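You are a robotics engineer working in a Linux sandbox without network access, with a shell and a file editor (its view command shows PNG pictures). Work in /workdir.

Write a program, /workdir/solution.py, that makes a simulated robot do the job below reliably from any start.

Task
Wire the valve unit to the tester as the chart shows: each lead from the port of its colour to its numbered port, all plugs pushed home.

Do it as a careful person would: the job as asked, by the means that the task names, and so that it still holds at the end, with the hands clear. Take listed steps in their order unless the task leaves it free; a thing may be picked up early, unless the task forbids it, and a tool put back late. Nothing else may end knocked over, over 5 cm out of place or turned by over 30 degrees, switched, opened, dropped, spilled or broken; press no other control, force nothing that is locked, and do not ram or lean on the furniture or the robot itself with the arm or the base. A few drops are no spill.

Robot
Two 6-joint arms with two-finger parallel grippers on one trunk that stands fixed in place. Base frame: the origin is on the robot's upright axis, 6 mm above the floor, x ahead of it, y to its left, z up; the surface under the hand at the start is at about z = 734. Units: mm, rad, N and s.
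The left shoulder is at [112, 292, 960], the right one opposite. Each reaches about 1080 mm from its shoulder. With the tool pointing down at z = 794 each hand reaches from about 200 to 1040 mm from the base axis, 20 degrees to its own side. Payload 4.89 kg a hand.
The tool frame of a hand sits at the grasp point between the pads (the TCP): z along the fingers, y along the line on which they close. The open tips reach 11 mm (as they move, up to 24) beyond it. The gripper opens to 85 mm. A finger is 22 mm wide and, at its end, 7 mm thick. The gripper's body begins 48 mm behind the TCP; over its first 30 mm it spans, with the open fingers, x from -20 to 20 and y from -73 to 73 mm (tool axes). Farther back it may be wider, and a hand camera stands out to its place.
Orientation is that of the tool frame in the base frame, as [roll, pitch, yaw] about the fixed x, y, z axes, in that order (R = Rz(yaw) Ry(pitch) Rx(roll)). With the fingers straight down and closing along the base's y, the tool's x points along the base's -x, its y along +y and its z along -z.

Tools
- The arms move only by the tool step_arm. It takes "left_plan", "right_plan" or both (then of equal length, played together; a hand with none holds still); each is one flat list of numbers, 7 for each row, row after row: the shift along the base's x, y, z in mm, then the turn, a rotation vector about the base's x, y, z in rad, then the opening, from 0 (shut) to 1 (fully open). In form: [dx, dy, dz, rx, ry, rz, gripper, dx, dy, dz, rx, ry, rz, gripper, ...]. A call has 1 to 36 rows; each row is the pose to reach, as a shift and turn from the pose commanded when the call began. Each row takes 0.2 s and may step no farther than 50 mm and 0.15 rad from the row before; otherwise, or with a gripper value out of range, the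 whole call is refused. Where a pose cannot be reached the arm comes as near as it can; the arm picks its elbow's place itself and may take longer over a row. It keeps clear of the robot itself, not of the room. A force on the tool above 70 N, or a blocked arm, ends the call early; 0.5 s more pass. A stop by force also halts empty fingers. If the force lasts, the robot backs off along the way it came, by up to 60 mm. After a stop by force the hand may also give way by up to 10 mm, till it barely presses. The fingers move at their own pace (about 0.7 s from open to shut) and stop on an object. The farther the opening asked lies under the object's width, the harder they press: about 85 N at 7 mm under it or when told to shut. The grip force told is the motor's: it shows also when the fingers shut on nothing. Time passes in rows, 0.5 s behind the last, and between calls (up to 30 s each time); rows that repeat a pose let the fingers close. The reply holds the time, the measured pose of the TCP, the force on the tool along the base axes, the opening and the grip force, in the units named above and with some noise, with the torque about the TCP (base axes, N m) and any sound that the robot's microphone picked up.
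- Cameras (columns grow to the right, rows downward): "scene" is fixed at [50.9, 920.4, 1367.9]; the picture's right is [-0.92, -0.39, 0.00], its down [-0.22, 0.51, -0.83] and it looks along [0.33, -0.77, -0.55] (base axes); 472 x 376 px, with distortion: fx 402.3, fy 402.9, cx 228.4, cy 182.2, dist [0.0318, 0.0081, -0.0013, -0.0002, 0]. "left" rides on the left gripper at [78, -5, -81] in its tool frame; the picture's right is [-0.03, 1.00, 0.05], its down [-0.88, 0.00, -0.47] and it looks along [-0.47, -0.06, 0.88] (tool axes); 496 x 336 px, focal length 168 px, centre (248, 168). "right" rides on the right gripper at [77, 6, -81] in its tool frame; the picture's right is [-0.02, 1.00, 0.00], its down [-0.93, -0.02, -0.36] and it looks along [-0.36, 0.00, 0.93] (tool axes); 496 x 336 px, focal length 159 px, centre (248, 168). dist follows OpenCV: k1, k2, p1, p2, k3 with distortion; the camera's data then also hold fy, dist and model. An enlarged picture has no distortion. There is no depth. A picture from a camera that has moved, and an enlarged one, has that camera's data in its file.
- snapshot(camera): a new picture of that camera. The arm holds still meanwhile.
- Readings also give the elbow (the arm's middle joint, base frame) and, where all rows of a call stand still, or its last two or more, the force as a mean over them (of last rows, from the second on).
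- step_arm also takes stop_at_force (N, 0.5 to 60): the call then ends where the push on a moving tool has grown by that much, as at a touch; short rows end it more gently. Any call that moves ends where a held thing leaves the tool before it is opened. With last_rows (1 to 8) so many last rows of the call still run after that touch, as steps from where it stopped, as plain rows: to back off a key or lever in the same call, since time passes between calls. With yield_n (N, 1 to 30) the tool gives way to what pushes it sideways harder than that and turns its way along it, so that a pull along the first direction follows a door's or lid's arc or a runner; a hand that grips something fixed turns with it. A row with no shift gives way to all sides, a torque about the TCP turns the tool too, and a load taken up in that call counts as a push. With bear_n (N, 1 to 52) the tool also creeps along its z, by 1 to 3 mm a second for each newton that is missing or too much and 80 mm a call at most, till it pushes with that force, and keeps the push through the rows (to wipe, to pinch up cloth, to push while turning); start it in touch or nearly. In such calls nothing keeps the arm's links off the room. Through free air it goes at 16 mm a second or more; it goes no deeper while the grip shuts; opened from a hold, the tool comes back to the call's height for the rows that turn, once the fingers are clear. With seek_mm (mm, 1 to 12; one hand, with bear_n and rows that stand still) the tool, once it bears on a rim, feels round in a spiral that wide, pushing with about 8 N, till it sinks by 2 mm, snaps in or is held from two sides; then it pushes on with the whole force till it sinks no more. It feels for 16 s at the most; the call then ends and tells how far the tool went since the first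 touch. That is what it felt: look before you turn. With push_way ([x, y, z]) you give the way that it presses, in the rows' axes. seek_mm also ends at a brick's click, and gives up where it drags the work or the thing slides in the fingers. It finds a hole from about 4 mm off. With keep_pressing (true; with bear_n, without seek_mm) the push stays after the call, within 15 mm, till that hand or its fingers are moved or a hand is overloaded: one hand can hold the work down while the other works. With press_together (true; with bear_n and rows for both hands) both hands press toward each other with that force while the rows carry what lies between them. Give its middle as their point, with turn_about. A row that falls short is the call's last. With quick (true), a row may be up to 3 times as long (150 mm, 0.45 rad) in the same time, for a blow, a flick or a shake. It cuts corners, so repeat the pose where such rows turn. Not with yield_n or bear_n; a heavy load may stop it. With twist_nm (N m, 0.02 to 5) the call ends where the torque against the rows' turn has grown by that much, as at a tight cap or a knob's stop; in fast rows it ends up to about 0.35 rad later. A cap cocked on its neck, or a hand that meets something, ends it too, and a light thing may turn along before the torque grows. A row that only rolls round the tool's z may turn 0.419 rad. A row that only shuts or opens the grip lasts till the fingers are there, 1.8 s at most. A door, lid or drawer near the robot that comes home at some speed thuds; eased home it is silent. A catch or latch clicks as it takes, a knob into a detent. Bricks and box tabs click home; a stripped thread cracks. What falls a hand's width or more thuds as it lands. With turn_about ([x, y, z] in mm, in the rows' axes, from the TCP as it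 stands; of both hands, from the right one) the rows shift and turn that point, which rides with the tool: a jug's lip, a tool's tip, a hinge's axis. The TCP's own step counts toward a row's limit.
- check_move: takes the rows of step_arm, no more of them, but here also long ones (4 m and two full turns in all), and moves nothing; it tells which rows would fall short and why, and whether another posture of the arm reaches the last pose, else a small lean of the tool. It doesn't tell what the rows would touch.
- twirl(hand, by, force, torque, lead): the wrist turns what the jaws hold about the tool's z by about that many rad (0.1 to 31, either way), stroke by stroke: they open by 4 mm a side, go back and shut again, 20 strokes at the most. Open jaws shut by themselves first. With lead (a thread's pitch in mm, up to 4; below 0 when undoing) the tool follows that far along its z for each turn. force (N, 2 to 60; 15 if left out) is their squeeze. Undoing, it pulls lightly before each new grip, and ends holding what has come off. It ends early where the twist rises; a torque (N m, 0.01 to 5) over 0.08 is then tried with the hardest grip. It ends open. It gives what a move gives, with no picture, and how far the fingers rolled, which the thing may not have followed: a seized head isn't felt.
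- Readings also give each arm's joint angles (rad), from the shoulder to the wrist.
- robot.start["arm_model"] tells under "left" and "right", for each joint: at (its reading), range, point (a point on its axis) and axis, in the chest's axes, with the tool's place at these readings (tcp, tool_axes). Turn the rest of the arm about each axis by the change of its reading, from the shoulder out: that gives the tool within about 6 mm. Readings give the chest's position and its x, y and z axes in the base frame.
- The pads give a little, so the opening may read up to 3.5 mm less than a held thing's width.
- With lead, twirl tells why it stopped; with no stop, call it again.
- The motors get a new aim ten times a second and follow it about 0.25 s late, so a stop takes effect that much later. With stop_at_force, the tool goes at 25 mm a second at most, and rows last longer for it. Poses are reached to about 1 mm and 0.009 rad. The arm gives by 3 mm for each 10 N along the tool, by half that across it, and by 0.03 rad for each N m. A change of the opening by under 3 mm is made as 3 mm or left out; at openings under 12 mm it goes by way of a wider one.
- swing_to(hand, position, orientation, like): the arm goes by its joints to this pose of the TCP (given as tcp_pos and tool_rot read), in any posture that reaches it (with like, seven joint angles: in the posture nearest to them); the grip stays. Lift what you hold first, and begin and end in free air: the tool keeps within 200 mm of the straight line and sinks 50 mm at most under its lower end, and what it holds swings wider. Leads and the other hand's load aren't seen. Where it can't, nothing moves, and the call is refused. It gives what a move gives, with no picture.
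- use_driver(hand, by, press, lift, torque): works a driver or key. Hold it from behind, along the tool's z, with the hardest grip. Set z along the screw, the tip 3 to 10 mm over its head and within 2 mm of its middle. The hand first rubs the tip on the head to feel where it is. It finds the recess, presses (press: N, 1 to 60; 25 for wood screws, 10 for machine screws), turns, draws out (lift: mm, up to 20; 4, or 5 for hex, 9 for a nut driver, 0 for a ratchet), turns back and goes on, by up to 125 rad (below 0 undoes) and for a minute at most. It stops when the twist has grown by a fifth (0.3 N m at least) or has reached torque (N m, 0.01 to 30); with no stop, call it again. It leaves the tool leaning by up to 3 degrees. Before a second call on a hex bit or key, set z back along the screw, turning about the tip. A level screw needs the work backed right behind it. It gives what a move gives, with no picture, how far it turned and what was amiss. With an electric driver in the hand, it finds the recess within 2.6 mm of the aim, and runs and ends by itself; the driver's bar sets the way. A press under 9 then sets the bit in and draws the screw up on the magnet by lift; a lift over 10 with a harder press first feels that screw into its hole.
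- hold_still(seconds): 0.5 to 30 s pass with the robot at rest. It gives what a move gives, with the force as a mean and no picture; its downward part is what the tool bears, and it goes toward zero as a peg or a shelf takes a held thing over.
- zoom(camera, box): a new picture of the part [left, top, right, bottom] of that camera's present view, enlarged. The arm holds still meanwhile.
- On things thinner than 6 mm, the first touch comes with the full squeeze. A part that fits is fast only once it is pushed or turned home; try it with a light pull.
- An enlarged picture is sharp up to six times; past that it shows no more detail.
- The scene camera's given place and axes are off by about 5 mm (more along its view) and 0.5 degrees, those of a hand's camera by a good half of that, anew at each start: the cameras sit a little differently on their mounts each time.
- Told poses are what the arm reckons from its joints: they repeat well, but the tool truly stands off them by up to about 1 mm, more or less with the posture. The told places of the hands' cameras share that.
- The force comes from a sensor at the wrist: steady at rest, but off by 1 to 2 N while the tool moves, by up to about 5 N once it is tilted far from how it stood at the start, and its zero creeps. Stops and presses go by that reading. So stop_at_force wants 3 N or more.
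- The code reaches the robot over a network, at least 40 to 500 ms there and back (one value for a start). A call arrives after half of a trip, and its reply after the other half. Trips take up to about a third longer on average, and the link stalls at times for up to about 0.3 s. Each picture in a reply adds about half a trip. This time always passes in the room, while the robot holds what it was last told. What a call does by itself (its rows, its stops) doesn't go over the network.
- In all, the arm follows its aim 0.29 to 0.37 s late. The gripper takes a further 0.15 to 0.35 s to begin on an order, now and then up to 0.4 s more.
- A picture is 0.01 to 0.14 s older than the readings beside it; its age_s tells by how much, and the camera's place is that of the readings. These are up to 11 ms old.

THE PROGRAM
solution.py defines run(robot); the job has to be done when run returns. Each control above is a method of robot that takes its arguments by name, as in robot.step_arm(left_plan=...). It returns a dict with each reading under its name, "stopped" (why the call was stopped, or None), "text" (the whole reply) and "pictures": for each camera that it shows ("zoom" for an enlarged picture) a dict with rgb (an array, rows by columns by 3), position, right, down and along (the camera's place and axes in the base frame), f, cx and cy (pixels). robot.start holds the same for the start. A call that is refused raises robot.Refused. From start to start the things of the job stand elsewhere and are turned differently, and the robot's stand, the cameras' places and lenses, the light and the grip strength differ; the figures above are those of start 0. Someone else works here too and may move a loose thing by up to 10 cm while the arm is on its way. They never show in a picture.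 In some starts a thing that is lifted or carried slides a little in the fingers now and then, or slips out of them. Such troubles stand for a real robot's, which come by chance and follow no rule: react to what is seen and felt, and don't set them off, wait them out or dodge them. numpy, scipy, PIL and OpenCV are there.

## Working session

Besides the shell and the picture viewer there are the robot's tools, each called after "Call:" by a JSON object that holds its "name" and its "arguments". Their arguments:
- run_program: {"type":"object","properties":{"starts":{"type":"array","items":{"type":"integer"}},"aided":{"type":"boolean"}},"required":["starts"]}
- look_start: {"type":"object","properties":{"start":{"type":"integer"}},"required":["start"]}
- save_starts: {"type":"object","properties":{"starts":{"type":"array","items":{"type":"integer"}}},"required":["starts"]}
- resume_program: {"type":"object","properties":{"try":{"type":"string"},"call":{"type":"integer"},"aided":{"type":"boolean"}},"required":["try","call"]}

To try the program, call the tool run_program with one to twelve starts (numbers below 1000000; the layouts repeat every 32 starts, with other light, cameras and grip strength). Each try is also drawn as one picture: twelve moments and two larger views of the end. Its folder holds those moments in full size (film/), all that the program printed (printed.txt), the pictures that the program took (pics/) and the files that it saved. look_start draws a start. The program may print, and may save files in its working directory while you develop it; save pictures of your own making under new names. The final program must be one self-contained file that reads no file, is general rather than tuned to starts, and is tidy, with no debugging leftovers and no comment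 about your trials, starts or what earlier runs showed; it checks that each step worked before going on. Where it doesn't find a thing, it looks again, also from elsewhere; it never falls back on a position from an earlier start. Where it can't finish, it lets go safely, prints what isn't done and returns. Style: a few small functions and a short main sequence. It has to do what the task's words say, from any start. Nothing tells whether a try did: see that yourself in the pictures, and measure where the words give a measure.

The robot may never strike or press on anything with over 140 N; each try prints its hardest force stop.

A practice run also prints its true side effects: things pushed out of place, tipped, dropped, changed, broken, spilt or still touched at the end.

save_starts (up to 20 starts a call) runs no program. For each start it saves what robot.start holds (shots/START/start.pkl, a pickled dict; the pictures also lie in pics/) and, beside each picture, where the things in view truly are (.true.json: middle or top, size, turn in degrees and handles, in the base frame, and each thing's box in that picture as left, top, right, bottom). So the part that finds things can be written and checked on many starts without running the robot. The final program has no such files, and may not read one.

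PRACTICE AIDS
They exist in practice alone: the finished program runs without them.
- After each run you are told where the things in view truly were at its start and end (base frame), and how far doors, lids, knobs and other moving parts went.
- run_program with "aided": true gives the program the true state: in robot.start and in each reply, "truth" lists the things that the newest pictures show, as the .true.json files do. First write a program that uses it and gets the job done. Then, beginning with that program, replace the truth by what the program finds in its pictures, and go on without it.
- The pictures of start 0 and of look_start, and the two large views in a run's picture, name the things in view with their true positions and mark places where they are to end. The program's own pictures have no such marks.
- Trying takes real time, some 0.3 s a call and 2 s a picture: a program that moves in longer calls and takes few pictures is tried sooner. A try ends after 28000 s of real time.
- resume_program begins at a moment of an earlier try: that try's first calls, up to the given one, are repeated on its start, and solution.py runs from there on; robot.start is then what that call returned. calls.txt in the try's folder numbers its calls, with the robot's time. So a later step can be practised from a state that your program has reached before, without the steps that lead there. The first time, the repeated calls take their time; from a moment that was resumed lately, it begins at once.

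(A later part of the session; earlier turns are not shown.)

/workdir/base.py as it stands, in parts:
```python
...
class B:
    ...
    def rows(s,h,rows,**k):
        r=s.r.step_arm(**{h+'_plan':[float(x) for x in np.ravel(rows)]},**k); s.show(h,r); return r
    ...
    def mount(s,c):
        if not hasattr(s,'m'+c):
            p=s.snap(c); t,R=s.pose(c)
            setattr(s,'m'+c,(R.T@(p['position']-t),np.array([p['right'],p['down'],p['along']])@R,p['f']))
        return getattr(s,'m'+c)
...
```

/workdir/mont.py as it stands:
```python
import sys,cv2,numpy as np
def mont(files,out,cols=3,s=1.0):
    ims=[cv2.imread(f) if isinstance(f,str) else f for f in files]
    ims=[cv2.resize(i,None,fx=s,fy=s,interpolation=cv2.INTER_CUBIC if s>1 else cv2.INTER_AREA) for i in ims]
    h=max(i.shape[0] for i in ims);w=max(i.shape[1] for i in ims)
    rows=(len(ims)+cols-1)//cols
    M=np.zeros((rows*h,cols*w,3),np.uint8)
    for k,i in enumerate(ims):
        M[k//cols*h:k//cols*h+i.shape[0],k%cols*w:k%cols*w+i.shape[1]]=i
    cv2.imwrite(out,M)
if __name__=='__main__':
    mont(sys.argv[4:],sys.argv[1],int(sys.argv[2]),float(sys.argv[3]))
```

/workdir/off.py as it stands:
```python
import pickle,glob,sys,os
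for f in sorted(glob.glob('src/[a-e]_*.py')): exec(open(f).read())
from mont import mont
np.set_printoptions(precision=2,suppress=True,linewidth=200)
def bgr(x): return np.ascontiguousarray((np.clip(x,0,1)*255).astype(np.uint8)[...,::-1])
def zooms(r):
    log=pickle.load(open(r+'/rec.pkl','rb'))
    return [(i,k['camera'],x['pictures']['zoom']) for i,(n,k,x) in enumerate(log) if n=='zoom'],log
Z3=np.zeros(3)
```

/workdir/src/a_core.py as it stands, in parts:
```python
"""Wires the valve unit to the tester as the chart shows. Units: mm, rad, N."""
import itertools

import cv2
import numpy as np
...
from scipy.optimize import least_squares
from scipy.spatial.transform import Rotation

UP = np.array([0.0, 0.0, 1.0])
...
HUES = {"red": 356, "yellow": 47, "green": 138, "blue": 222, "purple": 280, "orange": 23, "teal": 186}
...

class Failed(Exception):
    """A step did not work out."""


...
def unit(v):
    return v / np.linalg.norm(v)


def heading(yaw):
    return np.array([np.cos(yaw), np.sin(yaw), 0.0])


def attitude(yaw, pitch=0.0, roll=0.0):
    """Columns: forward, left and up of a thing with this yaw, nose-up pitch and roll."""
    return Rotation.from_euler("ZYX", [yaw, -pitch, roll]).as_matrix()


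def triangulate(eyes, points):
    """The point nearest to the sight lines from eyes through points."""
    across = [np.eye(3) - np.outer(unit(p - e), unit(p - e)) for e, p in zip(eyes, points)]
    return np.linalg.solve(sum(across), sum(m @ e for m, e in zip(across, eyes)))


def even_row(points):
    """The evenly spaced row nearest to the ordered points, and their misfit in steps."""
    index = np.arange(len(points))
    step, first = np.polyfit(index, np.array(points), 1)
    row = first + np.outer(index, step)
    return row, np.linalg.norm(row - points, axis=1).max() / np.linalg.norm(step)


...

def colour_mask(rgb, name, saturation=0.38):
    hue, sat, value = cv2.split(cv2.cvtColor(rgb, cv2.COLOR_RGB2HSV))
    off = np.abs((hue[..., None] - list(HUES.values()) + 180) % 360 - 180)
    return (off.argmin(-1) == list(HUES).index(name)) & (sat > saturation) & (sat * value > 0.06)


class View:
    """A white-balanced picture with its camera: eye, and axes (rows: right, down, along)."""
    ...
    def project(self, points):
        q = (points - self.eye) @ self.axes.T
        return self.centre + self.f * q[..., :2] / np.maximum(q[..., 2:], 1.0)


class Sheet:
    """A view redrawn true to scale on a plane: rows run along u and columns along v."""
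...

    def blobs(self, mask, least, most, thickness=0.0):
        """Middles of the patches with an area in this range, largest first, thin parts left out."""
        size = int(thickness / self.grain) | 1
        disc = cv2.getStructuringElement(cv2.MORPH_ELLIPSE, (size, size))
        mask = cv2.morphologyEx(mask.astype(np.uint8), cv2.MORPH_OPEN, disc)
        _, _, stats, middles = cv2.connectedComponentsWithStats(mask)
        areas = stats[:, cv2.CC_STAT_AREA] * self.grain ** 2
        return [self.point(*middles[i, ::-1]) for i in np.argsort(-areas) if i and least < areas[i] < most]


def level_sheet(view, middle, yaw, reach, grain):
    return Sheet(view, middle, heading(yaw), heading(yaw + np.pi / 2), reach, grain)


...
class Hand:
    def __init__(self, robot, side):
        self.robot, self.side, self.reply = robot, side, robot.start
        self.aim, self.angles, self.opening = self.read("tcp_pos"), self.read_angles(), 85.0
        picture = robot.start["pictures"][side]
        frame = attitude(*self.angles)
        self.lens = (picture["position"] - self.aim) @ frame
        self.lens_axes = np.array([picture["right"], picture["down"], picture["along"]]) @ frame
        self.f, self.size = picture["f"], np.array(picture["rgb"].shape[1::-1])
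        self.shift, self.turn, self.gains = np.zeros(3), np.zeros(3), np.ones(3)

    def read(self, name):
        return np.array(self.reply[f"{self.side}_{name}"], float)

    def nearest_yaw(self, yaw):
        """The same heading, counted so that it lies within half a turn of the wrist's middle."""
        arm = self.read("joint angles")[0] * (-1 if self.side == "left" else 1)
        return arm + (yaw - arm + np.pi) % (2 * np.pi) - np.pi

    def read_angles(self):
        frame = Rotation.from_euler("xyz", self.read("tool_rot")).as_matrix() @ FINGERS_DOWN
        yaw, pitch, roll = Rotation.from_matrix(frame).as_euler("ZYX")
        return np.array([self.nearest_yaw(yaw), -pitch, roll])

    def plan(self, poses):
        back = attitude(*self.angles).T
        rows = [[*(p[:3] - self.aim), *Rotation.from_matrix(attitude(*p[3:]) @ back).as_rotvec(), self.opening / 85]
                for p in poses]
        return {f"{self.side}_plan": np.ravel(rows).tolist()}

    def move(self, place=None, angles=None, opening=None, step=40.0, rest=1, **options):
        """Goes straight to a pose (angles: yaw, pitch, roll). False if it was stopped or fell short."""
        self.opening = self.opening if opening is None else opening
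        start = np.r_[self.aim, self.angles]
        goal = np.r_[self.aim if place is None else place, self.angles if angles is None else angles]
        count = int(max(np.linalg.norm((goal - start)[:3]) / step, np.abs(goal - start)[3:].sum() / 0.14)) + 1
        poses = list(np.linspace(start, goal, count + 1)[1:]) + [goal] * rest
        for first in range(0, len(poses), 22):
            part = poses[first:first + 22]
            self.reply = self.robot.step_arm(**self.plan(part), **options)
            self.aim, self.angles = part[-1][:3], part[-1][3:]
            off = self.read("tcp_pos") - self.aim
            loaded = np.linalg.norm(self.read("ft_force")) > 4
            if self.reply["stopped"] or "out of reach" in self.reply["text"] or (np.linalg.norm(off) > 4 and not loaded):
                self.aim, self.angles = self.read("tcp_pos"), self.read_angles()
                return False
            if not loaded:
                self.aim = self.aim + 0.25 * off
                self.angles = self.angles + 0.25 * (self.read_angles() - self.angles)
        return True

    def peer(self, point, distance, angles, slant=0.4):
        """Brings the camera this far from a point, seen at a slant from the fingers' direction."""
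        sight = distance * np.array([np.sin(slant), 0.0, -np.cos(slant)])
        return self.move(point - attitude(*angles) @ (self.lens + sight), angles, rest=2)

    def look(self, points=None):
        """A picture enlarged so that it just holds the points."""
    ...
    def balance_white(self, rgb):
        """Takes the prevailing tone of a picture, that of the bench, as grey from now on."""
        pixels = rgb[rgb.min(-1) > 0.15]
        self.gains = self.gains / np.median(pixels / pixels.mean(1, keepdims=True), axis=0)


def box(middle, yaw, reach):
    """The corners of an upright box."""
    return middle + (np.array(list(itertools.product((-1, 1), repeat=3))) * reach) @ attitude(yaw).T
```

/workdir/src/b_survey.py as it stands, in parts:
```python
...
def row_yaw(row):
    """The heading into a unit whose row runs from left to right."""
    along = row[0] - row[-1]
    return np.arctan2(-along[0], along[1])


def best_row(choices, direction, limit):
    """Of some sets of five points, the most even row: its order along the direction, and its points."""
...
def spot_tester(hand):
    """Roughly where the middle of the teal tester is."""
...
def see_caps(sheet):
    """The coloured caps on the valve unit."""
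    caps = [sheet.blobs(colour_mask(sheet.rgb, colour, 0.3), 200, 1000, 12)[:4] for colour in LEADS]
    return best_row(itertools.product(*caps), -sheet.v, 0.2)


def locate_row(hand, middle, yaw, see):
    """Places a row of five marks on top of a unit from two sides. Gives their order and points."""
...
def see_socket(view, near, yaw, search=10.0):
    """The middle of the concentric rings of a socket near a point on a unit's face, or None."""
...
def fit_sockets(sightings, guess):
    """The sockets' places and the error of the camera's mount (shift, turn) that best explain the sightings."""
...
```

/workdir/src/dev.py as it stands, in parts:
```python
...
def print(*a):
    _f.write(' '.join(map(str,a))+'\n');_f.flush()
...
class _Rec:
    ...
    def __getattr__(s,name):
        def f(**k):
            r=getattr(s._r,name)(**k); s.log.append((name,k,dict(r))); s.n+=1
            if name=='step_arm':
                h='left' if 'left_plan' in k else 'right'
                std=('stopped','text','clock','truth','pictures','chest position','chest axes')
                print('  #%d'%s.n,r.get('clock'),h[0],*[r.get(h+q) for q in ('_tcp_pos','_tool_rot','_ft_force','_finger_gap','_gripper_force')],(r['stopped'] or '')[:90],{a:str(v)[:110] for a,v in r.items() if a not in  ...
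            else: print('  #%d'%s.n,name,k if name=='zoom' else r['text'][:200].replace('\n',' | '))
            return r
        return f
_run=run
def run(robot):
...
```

View /workdir/v/a.png

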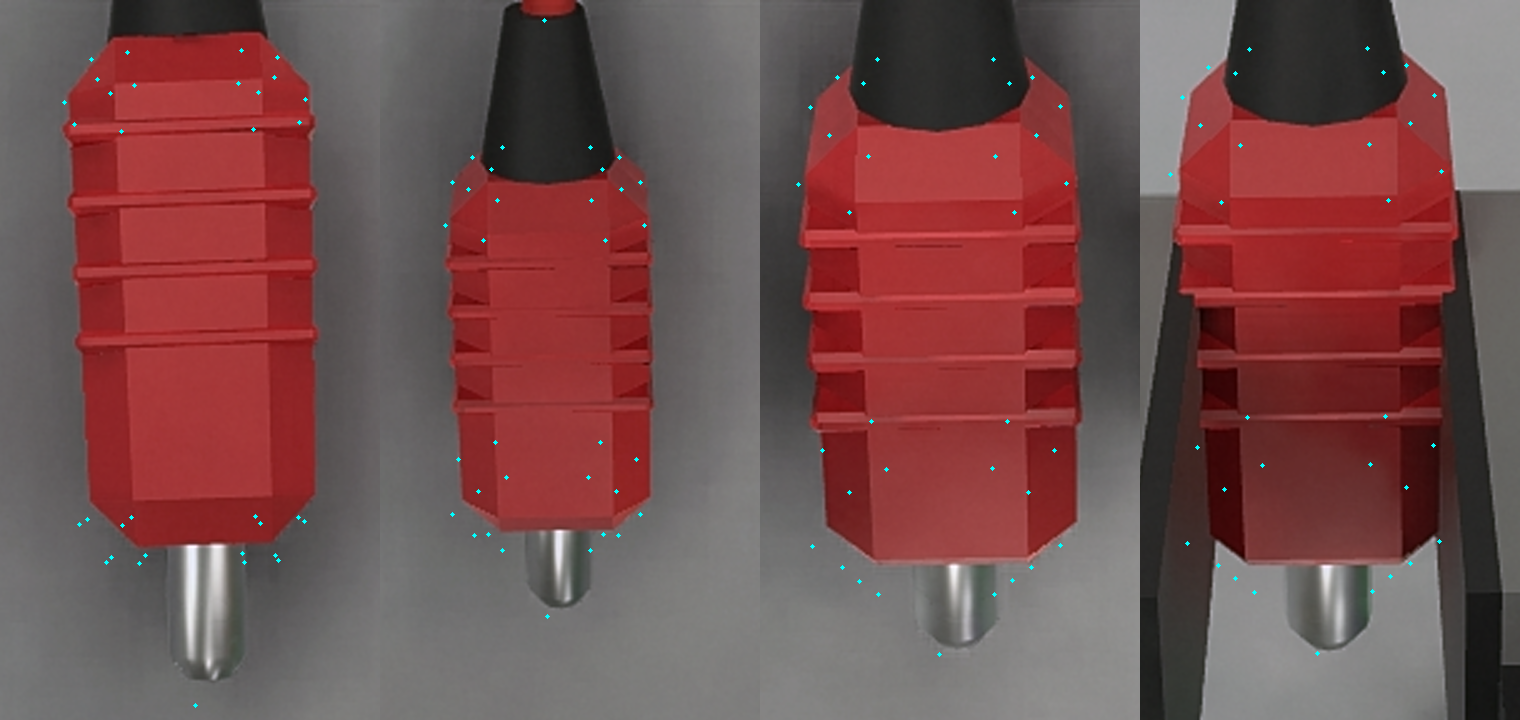

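```bash
cd /workdir; python3 - <<'E'
s=open('src/a_core.py').read()
a=s.index('HUES = '); b=s.index('class Failed')
s=s[:a]+'''HUES = {"red": 0, "yellow": 48, "green": 138, "blue": 224, "purple": 280, "teal": 186}
LEADS = ("red", "yellow", "green", "blue", "purple")
BENCH_GUESS = 740.0     # only aims the first pictures; the height is measured after that
TRAVEL = 140.0          # TCP height over the bench that clears units and plugs
TIPS = 24.5             # fingertips beyond the TCP when nearly shut
SOCKET_RADII = (3.4, 7.0, 9.7)
HALF_LENGTH, HALF_WIDTH, PIN, CORD = 15.0, 7.5, 9.0, 4.5    # a plug's body, its pin, the cord's thickness
SIGNS = np.array(list(itertools.product((-1, 1), repeat=3)))
PLUG_CORNERS = np.vstack([SIGNS * ((HALF_LENGTH, HALF_WIDTH, HALF_WIDTH) - 3 * cut) for cut in 1 - np.eye(3)])
# Solid blocks (from, to) round a unit's middle port: into the unit, leftward, up from the bench.
BLOCKS = {"tester": [((0, -136, 0), (115, 136, 91)), ((30, -158, 0), (80, 158, 20))],
          "valve unit": [((0, -118, 0), (60, 118, 70)), ((18, -120, 0), (60, 120, 90)),
                         ((2, -128, 0), (65, 128, 36)), ((-10, -147, 0), (75, 147, 7))]}


'''+s[b:]
s=s.replace('''def colour_mask(rgb, name, saturation=0.38):
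    hue, sat, value = cv2.split(cv2.cvtColor(rgb, cv2.COLOR_RGB2HSV))
    off = np.abs((hue[..., None] - list(HUES.values()) + 180) % 360 - 180)
    return (off.argmin(-1) == list(HUES).index(name)) & (sat > saturation) & (sat * value > 0.06)
''','''def colour_mask(rgb, name, saturation=0.36, rivals=()):
    """Where the picture is coloured, and nearer in hue to this colour than to any other or rival."""
    hue, sat, value = cv2.split(cv2.cvtColor(rgb, cv2.COLOR_RGB2HSV))
    off = np.abs((hue[..., None] - [*HUES.values(), *rivals] + 180) % 360 - 180)
    return (off.argmin(-1) == list(HUES).index(name)) & (sat > saturation) & (sat * value > 0.06)
''')
s=s.replace('''

def box(middle, yaw, reach):
    """The corners of an upright box."""
    return middle + (np.array(list(itertools.product((-1, 1), repeat=3))) * reach) @ attitude(yaw).T
''','')
s=s.replace('''def triangulate(''','''def box(middle, yaw, reach):
    """The corners of an upright box."""
    return middle + (SIGNS * reach) @ attitude(yaw).T


def triangulate(''')
s=s.replace('''    def blobs(self''','''    def sample(self, image, points, outside=0.0):
        at = (points - self.points[0, 0]) @ np.array([self.u, self.v]).T / self.grain
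        return ndimage.map_coordinates(image.astype(np.float32), np.moveaxis(at, -1, 0), order=1, cval=outside)

    def blobs(self''')
s=s.replace('''    def peer(self''','''    def reaches(self, place, angles):
        reply = self.robot.check_move(**self.plan(np.linspace(np.r_[self.aim, self.angles], np.r_[place, angles], 5)[1:]))
        return "short by" not in reply["text"]

    def grip(self, opening):
        """Sets the jaws and gives the gap that they came to."""
        self.move(opening=opening)
        return float(self.read("finger_gap"))

    def peer(self''')
open('src/a_core.py','w').write(s)
s=open('src/b_survey.py').read()
s=s.replace('colour_mask(sheet.rgb, colour, 0.3), 200, 1000, 12)[:4] for colour in LEADS]','colour_mask(sheet.rgb, colour, 0.3, rivals=(28,)), 200, 1000, 12)[:4] for colour in LEADS]').replace('"""The coloured caps on the valve unit."""','"""The coloured caps on the valve unit, told apart from its orange connectors."""')
s+='''def measure_ports(hand, guess):
    """Looks at a row of sockets with the hand turned many ways; that also corrects its camera's mount."""
    yaw, sightings = row_yaw(guess), []
    whole = [(range(5), 225, 0.47, turn) for turn in ((0, 0.35, 0), (0.7, 0.35, 0), (-0.7, 0.35, 0), (0, 0.3, 0.4), (0, 0.3, -0.4))]
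    for farther in (0, 25):
        for which, distance, slant, turn in whole + [([i], 185, 0.7, (0, 0, 0)) for i in (0, 4)]:
            middle = guess[which].mean(0)
            hand.peer(middle, distance + farther, np.add(turn, (yaw, 0, 0)), slant)
            view = hand.look(box(middle, yaw, (0, 24 * len(which), 25)))
            seen = [(view, i, see_socket(view, guess[i], yaw)) for i in which]
            sightings += [s for s in seen if s[2] is not None]
        if np.bincount([s[1] for s in sightings], minlength=5).min() >= 4:
            ports, shift, turn, miss = fit_sockets(sightings, guess)
            row, misfit = even_row(ports)
            if miss < 0.6 and misfit < 0.02:
                hand.shift, hand.turn = shift, turn
                return row
    raise Failed("the sockets of a unit could not be measured")


def read_chart(hand, middle, yaw):
    """The leads' colours in the chart's rows 1 to 5, from the top down. The chart leans behind the units."""
    frame = attitude(yaw)
    for aside, back, tilt in ((-60, 40, 0.9), (-160, 20, 0.9), (40, 20, 0.9), (-100, 0, 0.7), (-220, 0, 0.7)):
        hand.move(middle + frame @ (-back, aside, 250), (yaw, tilt, 0), rest=2)
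        face = attitude(yaw, 1.05)
        sheet = Sheet(hand.look(), middle + frame @ (250, 0, 130), face[:, 0], face[:, 1], (220, 450), 2.0)
        bars = [sheet.blobs(ndimage.binary_fill_holes(colour_mask(sheet.rgb, colour, 0.25)), 1500, 16000)[:3] for colour in LEADS]
        found = best_row(itertools.product(*bars), -sheet.u, 0.5)
        if found and even_row(found[1] @ sheet.u[:, None])[1] < 0.2:
            return [LEADS[i] for i in found[0]]
    raise Failed("the chart could not be read")


class Port:
    def __init__(self, owner, hand, colour, place, yaw):
        self.owner, self.hand, self.colour, self.place, self.yaw = owner, hand, colour, place, yaw
        self.home, self.tries = False, 0


class Bench:
    """The work place. Its middle is on the bench top between the units, in line with their faces."""

    def __init__(self, robot):
        self.hands = left, right = Hand(robot, "left"), Hand(robot, "right")
        for hand in self.hands:
            hand.balance_white(hand.look().rgb[:hand.size[1] // 2])
        _, labels = locate_row(left, spot_tester(left), 0.0, see_labels)
        tester = measure_ports(left, labels + attitude(row_yaw(labels)) @ (-20, 0, -31))
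        self.yaw = row_yaw(tester)
        self.frame = attitude(self.yaw)
        self.middle = tester[-1] + self.frame @ (0, -70, -56)
        self.park(left)
        order, caps = locate_row(right, tester[-1] + self.frame @ (35, -240, 25), self.yaw, see_caps)
        valve = measure_ports(right, np.c_[(caps - 34 * heading(row_yaw(caps)))[:, :2], tester[:, 2]])
        chart = read_chart(right, (tester[-1] + valve[0]) / 2, self.yaw)
        self.park(right)
        self.rows = {"tester": tester, "valve unit": valve}
        self.ports = [Port("tester", left, colour, place, self.yaw) for colour, place in zip(chart, tester)]
        self.ports += [Port("valve unit", right, LEADS[i], place, row_yaw(valve)) for i, place in zip(order, valve)]
        self.top = {hand: self.middle[2] for hand in self.hands}
        self.sheets, self.plugs = {}, []

    def local(self, points):
        return (points - self.middle) @ self.frame

    def park(self, hand, back=150, out=300):
        if hand.aim[2] < self.middle[2] + TRAVEL - 10:
            hand.move(np.r_[hand.aim[:2], self.middle[2] + TRAVEL], rest=0)
        hand.move(self.middle + self.frame @ (-back, hand.sign * out, 300), (self.yaw, -0.08, 0), 85, rest=2)

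    def room(self, points):
        """How far each point is from the units and from the plugs that sit in them."""
        gaps = []
        for owner, row in self.rows.items():
            frame, foot = attitude(row_yaw(row)), np.r_[row[2, :2], self.middle[2]]
            taken = [(p.place - foot) @ frame for p in self.ports if p.home and p.owner == owner]
            at = (points - foot) @ frame
            for low, high in BLOCKS[owner] + [(p - (60, 8, 14), p + (0, 8, 8)) for p in taken]:
                gaps.append(np.linalg.norm(at - np.clip(at, low, high), axis=-1))
        return np.min(gaps, axis=0)


'''
open('src/b_survey.py','w').write(s)
s=open('src/a_core.py').read()
s=s.replace('''        self.aim, self.angles, self.opening = self''','''        self.sign = 1 if side == "left" else -1
        self.aim, self.angles, self.opening = self''').replace('''arm = self.read("joint angles")[0] * (-1 if self.side == "left" else 1)''','''arm = -self.sign * self.read("joint angles")[0]''')
s=s.replace('import itertools\n','import itertools\nfrom collections import namedtuple\n')
s=s.replace('''class Failed(''','''Plug = namedtuple("Plug", "colour place yaw score")
Grasp = namedtuple("Grasp", "cost tips angles opening along ready")


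class Failed(''').replace(''']}


Plug =''',''']}

Plug =''')
open('src/a_core.py','w').write(s)
E
cat > src/c_plugs.py <<'E'
# ---------------------------------------------------------------- finding plugs

def dark_mask(rgb):
    value = rgb.max(-1)
    return (value > 0) & (value < 0.5 * np.percentile(value, 80)) & (np.ptp(rgb, axis=-1) < 0.1)


def match_plug(view, colour, near, grain):
    """Matches a plug's top view (coloured body, black boot, then cord) near a point."""
    sheet = level_sheet(view, near, 0.0, (60, 60), grain)
    own, dark = (mask.astype(np.float32) for mask in (colour_mask(sheet.rgb, colour), dark_mask(sheet.rgb)))
    offsets = np.arange(-40, 40 + grain / 2, grain)
    offsets = offsets[:, None] + 1j * offsets

    def match(yaw):
        turned = offsets * np.exp(-1j * yaw)

        def patch(start, end, half):
            inside = np.minimum.reduce([turned.real - start, end - turned.real, half - np.abs(turned.imag)])
            return np.clip(0.5 + inside / 4, 0, 1).astype(np.float32)

        body = patch(-HALF_LENGTH, HALF_LENGTH, HALF_WIDTH)
        coloured = 1.6 * body - 0.6 * patch(-HALF_LENGTH - 7, HALF_LENGTH + 7, HALF_WIDTH + 5) + patch(-39, -30, 3)
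        score = cv2.matchTemplate(own, coloured, cv2.TM_CCORR) + cv2.matchTemplate(dark, patch(-28, -16, 3.5), cv2.TM_CCORR)
        at = np.unravel_index(score.argmax(), score.shape)
        return Plug(colour, sheet.point(*np.add(at, len(offsets) // 2)), yaw, score.max() / body.sum())

    rough = max(map(match, np.radians(np.arange(-180, 180, 12))), key=lambda plug: plug.score)
    return max(map(match, rough.yaw + np.radians(np.arange(-8, 9, 2))), key=lambda plug: plug.score)


def see_plugs(bench, view, sheet, colour):
    """The loose plugs of a colour on a sheet of the bench top, leaving out where the units hide it."""
    plugs = []
    for near in sheet.blobs(colour_mask(sheet.rgb, colour), 70, 4000, 8):
        if bench.room(np.linspace(near + 2 * UP, view.eye, 150)).min() > 0 and bench.local(near)[0] < 120:
            plugs.append(match_plug(view, colour, near, sheet.grain))
    return [plug for plug in plugs if plug.score > 0.45]


def survey(bench, back=150, out=300):
    """Each hand looks over its half of the bench; notes the loose plugs."""
    plugs = []
    for hand in bench.hands:
        bench.park(hand, back, out)
    for hand in bench.hands:
        middle = bench.middle + bench.frame @ (-back - 10, hand.sign * (out - 30), HALF_WIDTH)
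        view = hand.look(box(middle, bench.yaw, (200, 290, 0)))
        bench.sheets[hand] = sheet = level_sheet(view, middle, bench.yaw, (240, 310), 1.0)
        hand.balance_white(level_sheet(view, middle, bench.yaw, (120, 200), 4.0).rgb)
        plugs += [plug for colour in LEADS for plug in see_plugs(bench, view, sheet, colour)]
    bench.plugs = []
    for plug in sorted(plugs, key=lambda plug: -plug.score):
        same = [p for p in bench.plugs if p.colour == plug.colour]
        wanted = sum(port.colour == plug.colour and not port.home for port in bench.ports)
        if len(same) < wanted and all(np.linalg.norm(p.place - plug.place) > 25 for p in same):
            bench.plugs.append(plug)


def other_end(bench, plug):
    """Where the lead's other plug is, if that is known."""
    ends = [port.place for port in bench.ports if port.home and port.colour == plug.colour]
    ends = ends or [p.place for p in bench.plugs if p.colour == plug.colour]
    return max(ends, key=lambda end: np.linalg.norm(end - plug.place), default=plug.place)


def choose_next(bench):
    """The open port and loose plug to join next: so that its cord drags and covers the others least."""
    def cost(pair):
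        port, plug = pair
        end, bend = other_end(bench, plug), port.place - 130 * heading(port.yaw)
        cord = np.vstack([np.linspace(port.place, bend, 14), np.linspace(bend, (bend + end) / 2, 25)])[:, :2]
        covered = sum(np.linalg.norm(cord - p.place[:2], axis=1).min() < 45 for p in bench.plugs if p is not plug)
        ahead, aside, _ = bench.local(plug.place)
        drag = max(0.0, np.linalg.norm(end - port.place) - 500)
        return 300 * covered + 2 * drag - ahead + max(0.0, abs(aside) - 280) + 150 * (port.tries // 2)

    pairs = []
    for port in (port for port in bench.ports if not port.home and port.tries < 10):
        plugs = [plug for plug in bench.plugs if plug.colour == port.colour]
        if plugs:
            plug = max(plugs, key=lambda p: port.hand.sign * bench.local(p.place)[1])
            unseen = sum(p.colour == port.colour and not p.home for p in bench.ports) > len(plugs)
            if not unseen or port.hand.sign * bench.local(plug.place)[1] > 0:
                pairs.append((port, plug))
    return min(pairs, key=cost, default=None)


def look_close(bench, hand, plug):
    """Finds the plug again from right above it, following it if it has been moved."""
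    for _ in range(4):
        yaw = hand.nearest_yaw(plug.yaw)
        hand.move(np.r_[(plug.place + 60 * heading(yaw))[:2], bench.top[hand] + TRAVEL], (yaw, 0, 0), 85, rest=2)
        view = hand.look(box(plug.place - 15 * heading(yaw), yaw, (85, 110, 0)))
        sheet = level_sheet(view, plug.place, yaw, (130, 160), 0.5)
        found = see_plugs(bench, view, sheet, plug.colour)
        if not found:
            break
        before, plug = plug, max(found, key=lambda p: p.score - np.linalg.norm(p.place - plug.place) / 200)
        if np.linalg.norm(plug.place - before.place) < 20 and np.cos(plug.yaw - before.yaw) > 0.8:
            return plug, sheet
    raise Failed("the plug is no longer where it was seen")


def trace_lead(sheet, plug):
    """Places along a plug and its cord: distance ahead of the plug's middle, point, heading."""
    stations = [(t, plug.place + t * heading(plug.yaw), plug.yaw) for t in (-3, 0, -7, 5, -11, 10, -15, 15, -18, 18)]
    own = ndimage.gaussian_filter(colour_mask(sheet.rgb, plug.colour).astype(np.float32), 1.5 / sheet.grain)
    path, yaw = [plug.place - t * heading(plug.yaw) for t in (20, 28)], plug.yaw
    while len(path) < 18:
        yaws = yaw + np.linspace(-0.7, 0.7, 21)
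        ahead = np.array([[path[-1] - t * heading(y) for t in (6, 8, 10, 14)] for y in yaws])
        scores = sheet.sample(own, ahead).mean(1)
        if scores.max() < 0.15:
            break
        yaw = yaws[scores.argmax()]
        path.append(path[-1] - 8 * heading(yaw))
    for i in range(3, len(path) - 1):
        dx, dy, _ = path[i - 1] - path[i + 1]
        stations.append((-20 - 8 * i, path[i], np.arctan2(dy, dx)))
    return stations


def see_held(hand, colour, expected):
    """The held plug's middle from the TCP (forward, left, up) and its pitch, from its outline."""
    tcp, frame = hand.read("tcp_pos"), attitude(*hand.read_angles())
    view = hand.look(box(tcp + frame @ expected, hand.angles[0], (25, 12, 9)))
    tcp = view.eye - hand.shift @ view.axes - frame @ hand.lens
    mask = ndimage.binary_opening(colour_mask(cv2.GaussianBlur(view.rgb, (0, 0), 0.8), colour, 0.3), iterations=3)
    outlines, _ = cv2.findContours(mask.astype(np.uint8), cv2.RETR_EXTERNAL, cv2.CHAIN_APPROX_NONE)
    middle = tuple(view.project(tcp + frame @ expected))
    outlines = [o for o in outlines if len(o) > 150]
    if not outlines:
        raise Failed("no plug is seen in the fingers")
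    outline = max(outlines, key=lambda o: cv2.pointPolygonTest(o, middle, True))[::3, 0]

    def misses(x):
        sides = ConvexHull(view.project(tcp + (x[:3] + PLUG_CORNERS @ attitude(0, x[3]).T) @ frame.T)).equations
        return (outline @ sides[:, :2].T + sides[:, 2]).max(1)

    x = np.r_[expected, 0.0]
    for loss, scale in (("soft_l1", 4.0), ("cauchy", 1.5)):
        fit = least_squares(misses, x, loss=loss, f_scale=scale, x_scale=(1, 1, 1, 0.05))
        x = fit.x
    print('held', x, 'expected', expected, np.median(np.abs(fit.fun)))  #DBG
    if np.median(np.abs(fit.fun)) > 3:
        raise Failed("the plug does not sit square in the fingers")
    return x[:3], x[3], (view.eye - tcp) @ frame


E
cat > src/d_act.py <<'E'
# ---------------------------------------------------------------- picking up

def gripper_points(opening):
    """Points on the outside of the gripper and its camera, from between the fingertips."""
    heights = np.arange(0, 131, 5.0)
    half = opening / 2
    wide = np.interp(heights, (0, 12, 38, 50, 70, 93, 110), (half + 8, half + 13, half + 14, half + 31, 55, 66, 50))
    deep = np.interp(heights, (0, 35, 40, 70, 93, 110), (11, 11, 14, 18, 20, 38))
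    body = [np.c_[a * deep, b * wide, heights] for a in (-1, 0, 1) for b in np.linspace(-1, 1, 9)]
    return np.vstack(body + [box(np.array([-78, 0, 112]), 0.0, (20, 22, 18))])


def plan_grasp(bench, hand, plug, sheet, tries):
    """The best hold on a lead: round the plug if there is room, else wherever it can be drawn out by."""
    others = np.any([colour_mask(sheet.rgb, colour, 0.3) for colour in LEADS if colour != plug.colour], axis=0)
    clutter = others | colour_mask(sheet.rgb, plug.colour) | (dark_mask(sheet.rgb) & (bench.room(sheet.points) > 25))
    thick = ndimage.binary_opening(clutter, iterations=int(3.5 / sheet.grain))
    on_plug = others & (np.abs((sheet.points - plug.place) @ attitude(plug.yaw) + (2, 0, 0)) < (26, 5, 9)).all(-1)
    raised = clutter if on_plug.sum() * sheet.grain ** 2 > 12 else thick
    luck, grasps = np.random.default_rng(tries), []
    for along, point, yaw in trace_lead(sheet, plug):
        on_body = along > -20
        half = HALF_WIDTH if on_body else CORD / 2
        holds = [(0, 1.5, 5), (0, 1.5, 3), (0, 6, 4), (0, 8.5, 3), (0.25, 6, 3), (-0.25, 6, 3), (0.5, 9.5, 3), (-0.5, 9.5, 3)]
        for roll, height, play in holds if on_body else [(0, 0.5, 4)]:
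            angles = (hand.nearest_yaw(yaw), 0, roll)
            tips = np.r_[point[:2], bench.top[hand] + height]
            opening = 2 * (half + play)
            if bench.room(tips + gripper_points(opening) @ attitude(*angles).T).min() < 1.5:
                continue
            x, y = np.meshgrid(np.arange(-12.5, 13), np.arange(-half - play - 9, half + play + 9.5))
            under = point + np.dstack([x, y, 0 * x]) @ attitude(yaw).T
            in_way = np.where(np.abs(y) > half + 2.5, sheet.sample(raised if height > 5 else clutter, under), sheet.sample(others, under))
            ready = -8 < along < 1 and roll == 0 and height < 5
            cost = in_way.sum() + 0.3 * abs(along + 3) + 2 * height - play + 20 * abs(roll) + 12 * (not ready) + 25 * (not on_body)
            grasps.append(Grasp(cost + luck.uniform(0, 15 * max(0, tries - 2)), tips, angles, opening, along, ready))
    for grasp in sorted(grasps, key=lambda grasp: grasp.cost)[:25]:
        if hand.reaches(grasp.tips + TIPS * attitude(*grasp.angles)[:, 2], grasp.angles):
            print('grasp', plug, grasp)  #DBG
            return grasp
    raise Failed("there is no room to take hold of the lead")


def take(bench, hand, grasp):
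    axis = attitude(*grasp.angles)[:, 2]
    place = grasp.tips + TIPS * axis
    hand.move(place + (bench.top[hand] + TRAVEL - place[2]) / axis[2] * axis, grasp.angles, grasp.opening, rest=0)
    hand.move(place + 30 * axis, grasp.angles, step=25, rest=0)
    if not hand.move(place, grasp.angles, step=3, stop_at_force=6):
        if np.linalg.norm(hand.aim - place) > 4.5:
            raise Failed("the fingers met something on the way down")
        hand.move(hand.aim + 1.2 * UP)
    gap = hand.grip(0)
    print('gap', gap, hand.read('tcp_pos') - place)  #DBG
    if not (11 < gap < 17.5 if grasp.along > -20 else 0.6 < gap < 8):
        raise Failed("the fingers did not shut on the lead alone")


def free_spot(bench, hand, near, plug=None):
    """A clear place on the bench near a point, with room for the hand and within reach of a plug's cord."""
    sheet = bench.sheets[bench.hands[int(bench.local(near)[1] < 0)]]
    colours = [colour for colour in LEADS if not plug or colour != plug.colour]
    clear = ndimage.distance_transform_edt(~np.any([colour_mask(sheet.rgb, c, 0.18) for c in colours], axis=0)) * sheet.grain
    points, clear = sheet.points[::5, ::5], clear[::5, ::5]
    ahead, aside, _ = np.moveaxis(bench.local(points), -1, 0)
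    way = np.linalg.norm(points - near, axis=-1)
    cost = way - 10 * np.minimum(clear, 42) - 10 * np.minimum(bench.room(points + 48 * UP), 85)
    cost += 1e4 * ((ahead > -40) | (ahead < -270) | (np.abs(aside) > 460))
    if plug:
        end = other_end(bench, plug)
        cost += 30 * np.maximum(0, np.linalg.norm(points - end, axis=-1) - max(500, np.linalg.norm(near - end))) + 1e3 * (way < 40)
    return points.reshape(-1, 3)[cost.argmin()]


def feel_bench(bench, hand):
    """The bench's height, by a touch with the fingertips."""
    spot = free_spot(bench, hand, bench.middle + bench.frame @ (-130, hand.sign * 280, 0))
    spot = np.r_[spot[:2], bench.top[hand] + TIPS]
    hand.move(spot + 120 * UP, (bench.yaw, 0, 0), 15, rest=0)
    hand.move(spot + 12 * UP, rest=0)
    hand.move(spot - 10 * UP, step=1.2, stop_at_force=5)
    print('bench', hand.read("tcp_pos")[2] - TIPS, bench.top[hand])  #DBG
    if not hand.reply["stopped"]:
        raise Failed("the bench top was not felt")
    return hand.read("tcp_pos")[2] - TIPS


def carry(hand, place, angles=None):
    """Moves what is held, minding the pull on its cord."""
    if not hand.move(place, angles, step=20, stop_at_force=10) and hand.reply["stopped"]:
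        raise Failed("the lead caught or slipped on the way")


def lay_down(bench, hand, place, yaw):
    """Lowers what is held until it meets the bench, and lets go."""
    hand.move(np.r_[place[:2], hand.aim[2]], (yaw, 0, 0), step=20, stop_at_force=10, rest=0)
    hand.move(np.r_[hand.aim[:2], bench.top[hand] + TIPS + 2.5], step=10, stop_at_force=4)
    hand.grip(float(hand.read("finger_gap")) + 12)


def draw_out(bench, hand, plug, grasp):
    """Takes a lead that is held awkwardly to a clear place, to pick its plug up anew there."""
    spot = free_spot(bench, hand, plug.place, plug)
    print('draw out', bench.local(plug.place), bench.local(spot))  #DBG
    place = grasp.tips + spot - plug.place + 0.5 * max(0, -grasp.along - 30) * unit(spot - plug.place)
    carry(hand, hand.aim + 14 * attitude(*grasp.angles)[:, 2])
    carry(hand, np.r_[place[:2], hand.aim[2]])
    lay_down(bench, hand, place, grasp.angles[0])


# ---------------------------------------------------------------- plugging in

def line_up(hand, port, expected):
    """Looks at the held plug; gives the TCP's place and angles that put its pin's tip at the socket's mouth."""
    middle, pitch, eye = see_held(hand, port.colour, expected)
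    if abs(middle[2] - expected[2]) < 2.5 and abs(pitch) < 0.07:    # it has not slid: its height is best known from the bench
        middle, pitch = eye + (middle - eye) * (expected[2] - eye[2]) / (middle[2] - eye[2]), 0.0
    if not (-2.5 < middle[0] < 12 and middle[2] > -TIPS - 0.5 and abs(pitch) < 0.2):
        raise Failed("the plug has slid in the fingers")
    angles = (hand.nearest_yaw(port.yaw), 0.012 - pitch, 0)
    return port.place - attitude(*angles) @ (middle + attitude(0, pitch) @ (HALF_LENGTH + PIN, 0, 0)), angles


def push_home(hand, port, mouth, angles, patient):
    """Pushes harder and harder until the plug snaps in or bottoms; gives up early if the pin is on the face."""
    way = heading(port.yaw)
    for force in (24, 36, 48, 58):
        hand.move(mouth + (PIN + 2 + 0.36 * force) * way, angles, step=1.6, stop_at_force=force)
        depth = (hand.read("tcp_pos") - mouth) @ way
        print('push', force, 'depth', depth, hand.heard)  #DBG
        if "snap" in hand.heard and depth > PIN - 3:
            return True
        if depth < (2.0 if patient else 2.5) and (force > 24 or not patient):
            return False
    return depth > PIN - 1


def holds_fast(hand, port):
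    """Tries the seated plug with a light pull."""
    seated, way = hand.read("tcp_pos"), heading(port.yaw)
    hand.move(seated - 5 * way, step=0.6, stop_at_force=5)
    return (seated - hand.read("tcp_pos")) @ way < 2.0


def plug_in(bench, hand, port, expected):
    way = heading(port.yaw)
    before = port.place - 48 * way - expected[2] * UP
    carry(hand, hand.aim + 30 * UP)
    lift = before + 30 * UP
    carry(hand, np.r_[hand.aim[:2], lift[2]] + min(0.0, (before - hand.aim) @ way - 45) * way)
    carry(hand, lift - 45 * way, (hand.nearest_yaw(port.yaw), 0, 0))
    carry(hand, lift - 20 * way)
    for feeling in (False, True, True):
        hand.move(lift - 20 * way, rest=2)
        mouth, angles = line_up(hand, port, expected)
        carry(hand, mouth - 12 * way + 25 * UP, angles)
        carry(hand, mouth - (4 if feeling else 8) * way)
        if feeling:
            hand.move(bear_n=14, seek_mm=5, push_way=way.tolist(), rest=2)
            tip = hand.read("tcp_pos") + attitude(*hand.read_angles()) @ ((port.place - mouth) @ attitude(*angles))
            mouth = mouth + (tip - port.place) - ((tip - port.place) @ way) * way
        if push_home(hand, port, mouth, angles, feeling) and holds_fast(hand, port):
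            hand.grip(27)
            return
        hand.move(mouth - 15 * way, step=2)
        carry(hand, lift)
    raise Failed("the plug did not go home")


def connect(bench, port, plug):
    """One go at a port: plugs it, or first brings the plug to where it can be taken well."""
    hand = port.hand
    port.tries += 1
    across = -hand.sign * bench.local(plug.place)[1]
    if across > -60:
        bench.park(bench.hands[hand is bench.hands[0]], out=min(400 + across, 650))
    plug, sheet = look_close(bench, hand, plug)
    grasp = plan_grasp(bench, hand, plug, sheet, port.tries)
    take(bench, hand, grasp)
    if grasp.ready:
        plug_in(bench, hand, port, np.array([-grasp.along, 0, bench.top[hand] + HALF_WIDTH - hand.read("tcp_pos")[2]]))
        port.home = True
    else:
        draw_out(bench, hand, plug, grasp)


def let_go(bench, hand, plug):
    """After a mishap: puts down whatever the fingers still hold."""
    if hand.opening == 0 and hand.read("finger_gap") > 0.6 and hand.aim[2] > bench.top[hand] + TIPS + 12:
        here = np.r_[hand.aim[:2], plug.place[2]]
        lay_down(bench, hand, free_spot(bench, hand, here, plug), hand.angles[0])
    elif hand.opening == 0:
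        hand.grip(float(hand.read("finger_gap")) + 12)
    hand.move(hand.aim + 50 * attitude(*hand.angles)[:, 2], rest=0)


def inspect(bench):
    """Looks down on both rows of ports; each must hold a plug of its colour with no pin showing."""
    for owner, row in bench.rows.items():
        ports = [port for port in bench.ports if port.owner == owner]
        hand, yaw = ports[0].hand, ports[0].yaw
        hand.peer(row[2] - HALF_LENGTH * heading(yaw), 190, (yaw, 0, 0), slant=0.05)
        view = hand.look(box(row[2] - HALF_LENGTH * heading(yaw), yaw, (50, 125, 0)))
        for port in ports:
            seat = port.place - HALF_LENGTH * heading(yaw)
            plug = match_plug(view, port.colour, seat, 0.5)
            print('inspect', owner, port.colour, (plug.place - seat) @ attitude(yaw), round(plug.yaw - yaw, 2), plug.score)  #DBG
        bench.park(hand)


E
cat > src/e_main.py <<'E'
def run(robot):
    try:
        bench = Bench(robot)
        print([(p.colour, p.place) for p in bench.ports])  #DBG
        survey(bench)
        bench.top = {hand: feel_bench(bench, hand) for hand in bench.hands}
    except Failed as trouble:
        print(f"Nothing is wired: {trouble}.")
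        return
    while not all(port.home for port in bench.ports):
        for back, out in ((150, 300), (230, 380), (90, 220)):
            survey(bench, back, out)
            pair = choose_next(bench)
            if pair:
                break
        else:
            break
        print('== next', pair[0].owner, pair[0].colour, bench.local(pair[1].place), ' '.join('%s(%d,%d|%.2f)' % (p.colour[0], *bench.local(p.place)[:2], p.score) for p in bench.plugs))  #DBG
        _keep(bench)  #DBG
        try:
            connect(bench, *pair)
        except Failed as trouble:
            print(f"The {pair[0].colour} plug for the {pair[0].owner} needs another go: {trouble}.")
            let_go(bench, pair[0].hand, pair[1])
    for hand in bench.hands:
        bench.park(hand)
    inspect(bench)
    missing = [f"{port.colour} at the {port.owner}" for port in bench.ports if not port.home]
    print("Not plugged in: " + ", ".join(missing) + "." if missing else "All five leads are wired.")
E
sed -i 's/^from scipy.spatial.transform/from scipy.spatial import ConvexHull\nfrom scipy.spatial.transform/' src/a_core.py
python3 - <<'E'
s=open('/workdir/src/a_core.py').read()
s=s.replace('''        for first in range(0, len(poses), 22):''','''        self.heard = ""
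        for first in range(0, len(poses), 22):''').replace('''            self.aim, self.angles = part[-1][:3]''','''            self.heard += self.reply.get("heard", "")
            self.aim, self.angles = part[-1][:3]''').replace('self.robot, self.side, self.reply = robot, side, robot.start','self.robot, self.side, self.reply, self.heard = robot, side, robot.start, ""')
open('/workdir/src/a_core.py','w').write(s)
s=open('/workdir/src/dev.py').read()
s=s.replace('''_run=run''','''def _keep(b):
    H=lambda h:{k:v for k,v in vars(h).items() if k not in ('robot','reply')}
    _pk.dump(dict(hands=[H(h) for h in b.hands],ports=[{**vars(p),'hand':p.hand.side} for p in b.ports],top=[b.top[h] for h in b.hands],**{k:getattr(b,k) for k in ('yaw','frame','middle','rows')}),open('state%d.pkl'%b.hands[0].robot.n,'wb'))
_run=run''')
s=s.replace('''                print('  #%d'%s.n,r.get''','''                print('  #%d'%s.n,'F%s'%k.get('stop_at_force',''),r.get''')
open('/workdir/src/dev.py','w').write(s)
E
cat > build.sh <<'E'
#!/bin/bash
# dev build (logs to log.txt, rec.pkl) by default; "final" strips the #DBG lines
cd /workdir
if [ "$1" = final ]; then cat src/[a-e]_*.py | grep -v '#DBG' > solution.py; else cat src/[a-e]_*.py src/dev.py > solution.py; fi
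python3 -m py_compile solution.py
E
chmod +x build.sh; ./build.sh
cat >> off.py <<'E'
def load_state(f):
    d=pickle.load(open(f,'rb')); b=Bench.__new__(Bench); b.hands=[]
    for h in d['hands']:
        H=Hand.__new__(Hand); vars(H).update(h); b.hands.append(H)
    b.ports=[]
    for p in d['ports']:
        P=Port.__new__(Port); vars(P).update(p); P.hand=b.hands[p['hand']=='right']; b.ports.append(P)
    b.top=dict(zip(b.hands,d['top'])); b.sheets={}; b.plugs=[]
    for k in ('yaw','frame','middle','rows'): setattr(b,k,d[k])
    return b
E
cat > o2.py <<'E'
from off import *
import time
for r in sorted(glob.glob('runs/007_*')):
    Zs,log=zooms(r); pt,yaw,pv,y2,mid,gl,gr=pickle.load(open(r+'/g.pkl','rb'))
    (cl,cr),z0=pickle.load(open(r+'/cal.pkl','rb'))
    b=Bench.__new__(Bench); b.rows={'tester':cl[0],'valve unit':cr[0]};b.ports=[];b.yaw=row_yaw(cl[0]);b.frame=attitude(b.yaw);b.middle=cl[0][-1]+b.frame@(0,-70,-56)
    T=[t for t in log[0][2]['truth'] if 'plug' in t['name']];o='';t0=time.time()
    for k,g,c,sg in ((12,gl,cl,1),(-1,gr,cr,-1)):
        v=View(Zs[k][2],g,c[1],c[2])
        s=level_sheet(v,b.middle+b.frame@(-160,270*sg,7.5),b.yaw,(240,310),1.)
        for n in LEADS:
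            for p in see_plugs(b,v,s,n):
                e=min(np.linalg.norm((p.place+5*heading(p.yaw)-t['centre'])[:2]) for t in T if n in t['name'])
                o+=' %s%.2f/%.0f'%(n[0],p.score,e)
    print(r[-6:],o,round(time.time()-t0,1))
E
python3 o2.py
```

```text
start0  r1.02/1 y1.01/1 g1.00/1 b1.03/0 p1.01/0 r1.01/3 y1.06/1 g1.01/2 b1.07/1 p1.00/1 0.9
start1  r0.90/2 y0.91/1 g1.02/1 b1.04/2 p1.02/1 r0.91/3 y0.92/2 g1.06/2 b1.03/2 p1.04/2 0.9
start2  r0.96/1 y0.86/5 y0.70/51 g1.00/1 b1.00/0 p1.02/1 r1.00/1 y0.86/3 g1.01/1 b1.02/1 p1.03/1 0.9
start3  r1.01/1 y0.92/1 g1.00/1 b1.06/0 p1.02/0 r0.95/1 y0.91/3 y0.61/56 g0.93/1 b1.01/2 p0.97/1 0.9
start5  r0.96/1 y0.92/4 y0.72/52 g1.03/0 b1.05/2 p1.02/1 r0.97/0 y0.93/1 y0.53/217 g0.99/1 b1.03/1 p1.00/1 1.0
start6  r0.97/2 y0.89/2 y0.54/281 g1.04/1 b1.01/1 p1.01/2 r1.00/1 y0.89/5 y0.75/51 g1.05/1 b1.03/1 p1.05/2 1.0
start7  r1.02/3 y0.88/0 g1.03/2 b1.06/1 p1.06/2 r1.04/2 y0.89/0 g1.01/1 b1.01/2 p1.03/1 0.9
start8  r0.93/3 y0.97/2 g1.03/1 b1.03/1 p1.03/2 r0.97/2 y0.91/2 y0.66/67 y0.47/288 g0.93/2 b1.05/2 p0.99/2 1.0
```

Call:
{"name": "run_program", "arguments": {"starts": [0,6], "aided": true}}

```text
start 0: the program ran to its end; ended at 2255 s after 1427 calls; force stops 2, the hardest at 80 N; side effects: none; picture: runs/008_start0/film.png
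truly, at the start (base frame, mm): red test lead middle [405.0, 278.0, 738.0]; red test plug middle [464.0, 583.0, 742.0], turned -67.0 degrees; red test plug middle [432.0, -6.0, 742.0], turned -111.0 degrees; blue test lead middle [265.0, 122.0, 740.0]; blue test plug middle [233.0, 407.0, 742.0], turned -23.0 degrees; blue test plug middle [285.0, -143.0, 743.0], turned -142.0 degrees; yellow test lead middle [317.0, 98.0, 737.0]; yellow test plug middle [310.0, 412.0, 742.0], turned -126.0 degrees; yellow test plug middle [318.0, -215.0, 742.0], turned -24.0 degrees; green test lead middle [437.0, 174.0, 737.0]; green test plug middle [323.0, 465.0, 742.0], turned -98.0 degrees; green test plug middle [508.0, -131.0, 742.0], turned -19.0 degrees; purple test lead middle [330.0, 159.0, 740.0]; purple test plug middle [272.0, 449.0, 742.0], turned -118.0 degrees; purple test plug middle [341.0, -138.0, 742.0], turned 24.0 degrees; lead chart middle [814.0, 110.0, 885.0], turned -87.0 degrees
truly, at the end (base frame, mm): red test lead middle [385.0, 200.0, 759.0]; red test plug middle [502.0, 405.0, 790.0], turned 10.0 degrees; red test plug middle [512.0, 115.0, 790.0], turned 115.0 degrees; blue test lead middle [262.0, 35.0, 686.0]; blue test plug middle [514.0, 65.0, 790.0], turned 178.0 degrees; yellow test lead middle [354.0, 220.0, 750.0]; yellow test plug middle [499.0, 455.0, 790.0], turned -22.0 degrees; yellow test plug middle [353.0, -3.0, 744.0], turned -86.0 degrees; green test lead middle [430.0, 139.0, 754.0]; green test plug middle [505.0, 255.0, 791.0], turned 179.0 degrees; green test plug middle [517.0, -35.0, 790.0], turned 176.0 degrees; purple test lead middle [354.0, 133.0, 746.0]; purple test plug middle [204.0, 400.0, 742.0], turned -117.0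 degrees; purple test plug middle [519.0, -84.0, 790.0], turned -173.0 degrees

start 6: the program ran to its end; ended at 1146 s after 609 calls; force stops 0; side effects: none; picture: runs/008_start6/film.png
truly, at the start (base frame, mm): red test lead middle [769.0, 6.0, 738.0]; red test plug middle [750.0, 290.0, 741.0], turned -78.0 degrees; red test plug middle [791.0, -284.0, 741.0], turned -72.0 degrees; blue test lead middle [678.0, 176.0, 738.0]; blue test plug middle [725.0, 482.0, 741.0], turned -148.0 degrees; blue test plug middle [647.0, -132.0, 741.0], turned -85.0 degrees; yellow test lead middle [856.0, 92.0, 737.0]; yellow test plug middle [792.0, 380.0, 741.0], turned 163.0 degrees; yellow test plug middle [879.0, -214.0, 741.0], turned -44.0 degrees; green test lead middle [713.0, 67.0, 737.0]; green test plug middle [683.0, 380.0, 742.0], turned -82.0 degrees; green test plug middle [746.0, -246.0, 741.0], turned -33.0 degrees; purple test lead middle [604.0, -23.0, 735.0]; purple test plug middle [625.0, 258.0, 742.0], turned -40.0 degrees; purple test plug middle [609.0, -290.0, 741.0], turned 154.0 degrees
truly, at the end (base frame, mm): red test lead middle [668.0, 111.0, 741.0]; red test plug middle [843.0, 309.0, 790.0], turned 10.0 degrees; red test plug middle [543.0, 5.0, 625.0], turned -134.0 degrees; blue test lead middle [715.0, 105.0, 761.0]; blue test plug middle [852.0, 210.0, 790.0], turned 34.0 degrees; blue test plug middle [873.0, -29.0, 790.0], turned -171.0 degrees; yellow test lead middle [685.0, 138.0, 741.0]; yellow test plug middle [838.0, 359.0, 790.0], turned 16.0 degrees; yellow test plug middle [549.0, -11.0, 649.0], turned -93.0 degrees; green test lead middle [733.0, 16.0, 754.0]; green test plug middle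 [856.0, 160.0, 790.0], turned -6.0 degrees; green test plug middle [881.0, -129.0, 790.0], turned 170.0 degrees; purple test lead middle [742.0, 31.0, 764.0]; purple test plug middle [847.0, 260.0, 790.0], turned -84.0 degrees; purple test plug middle [886.0, -178.0, 790.0], turned 96.0 degrees
```

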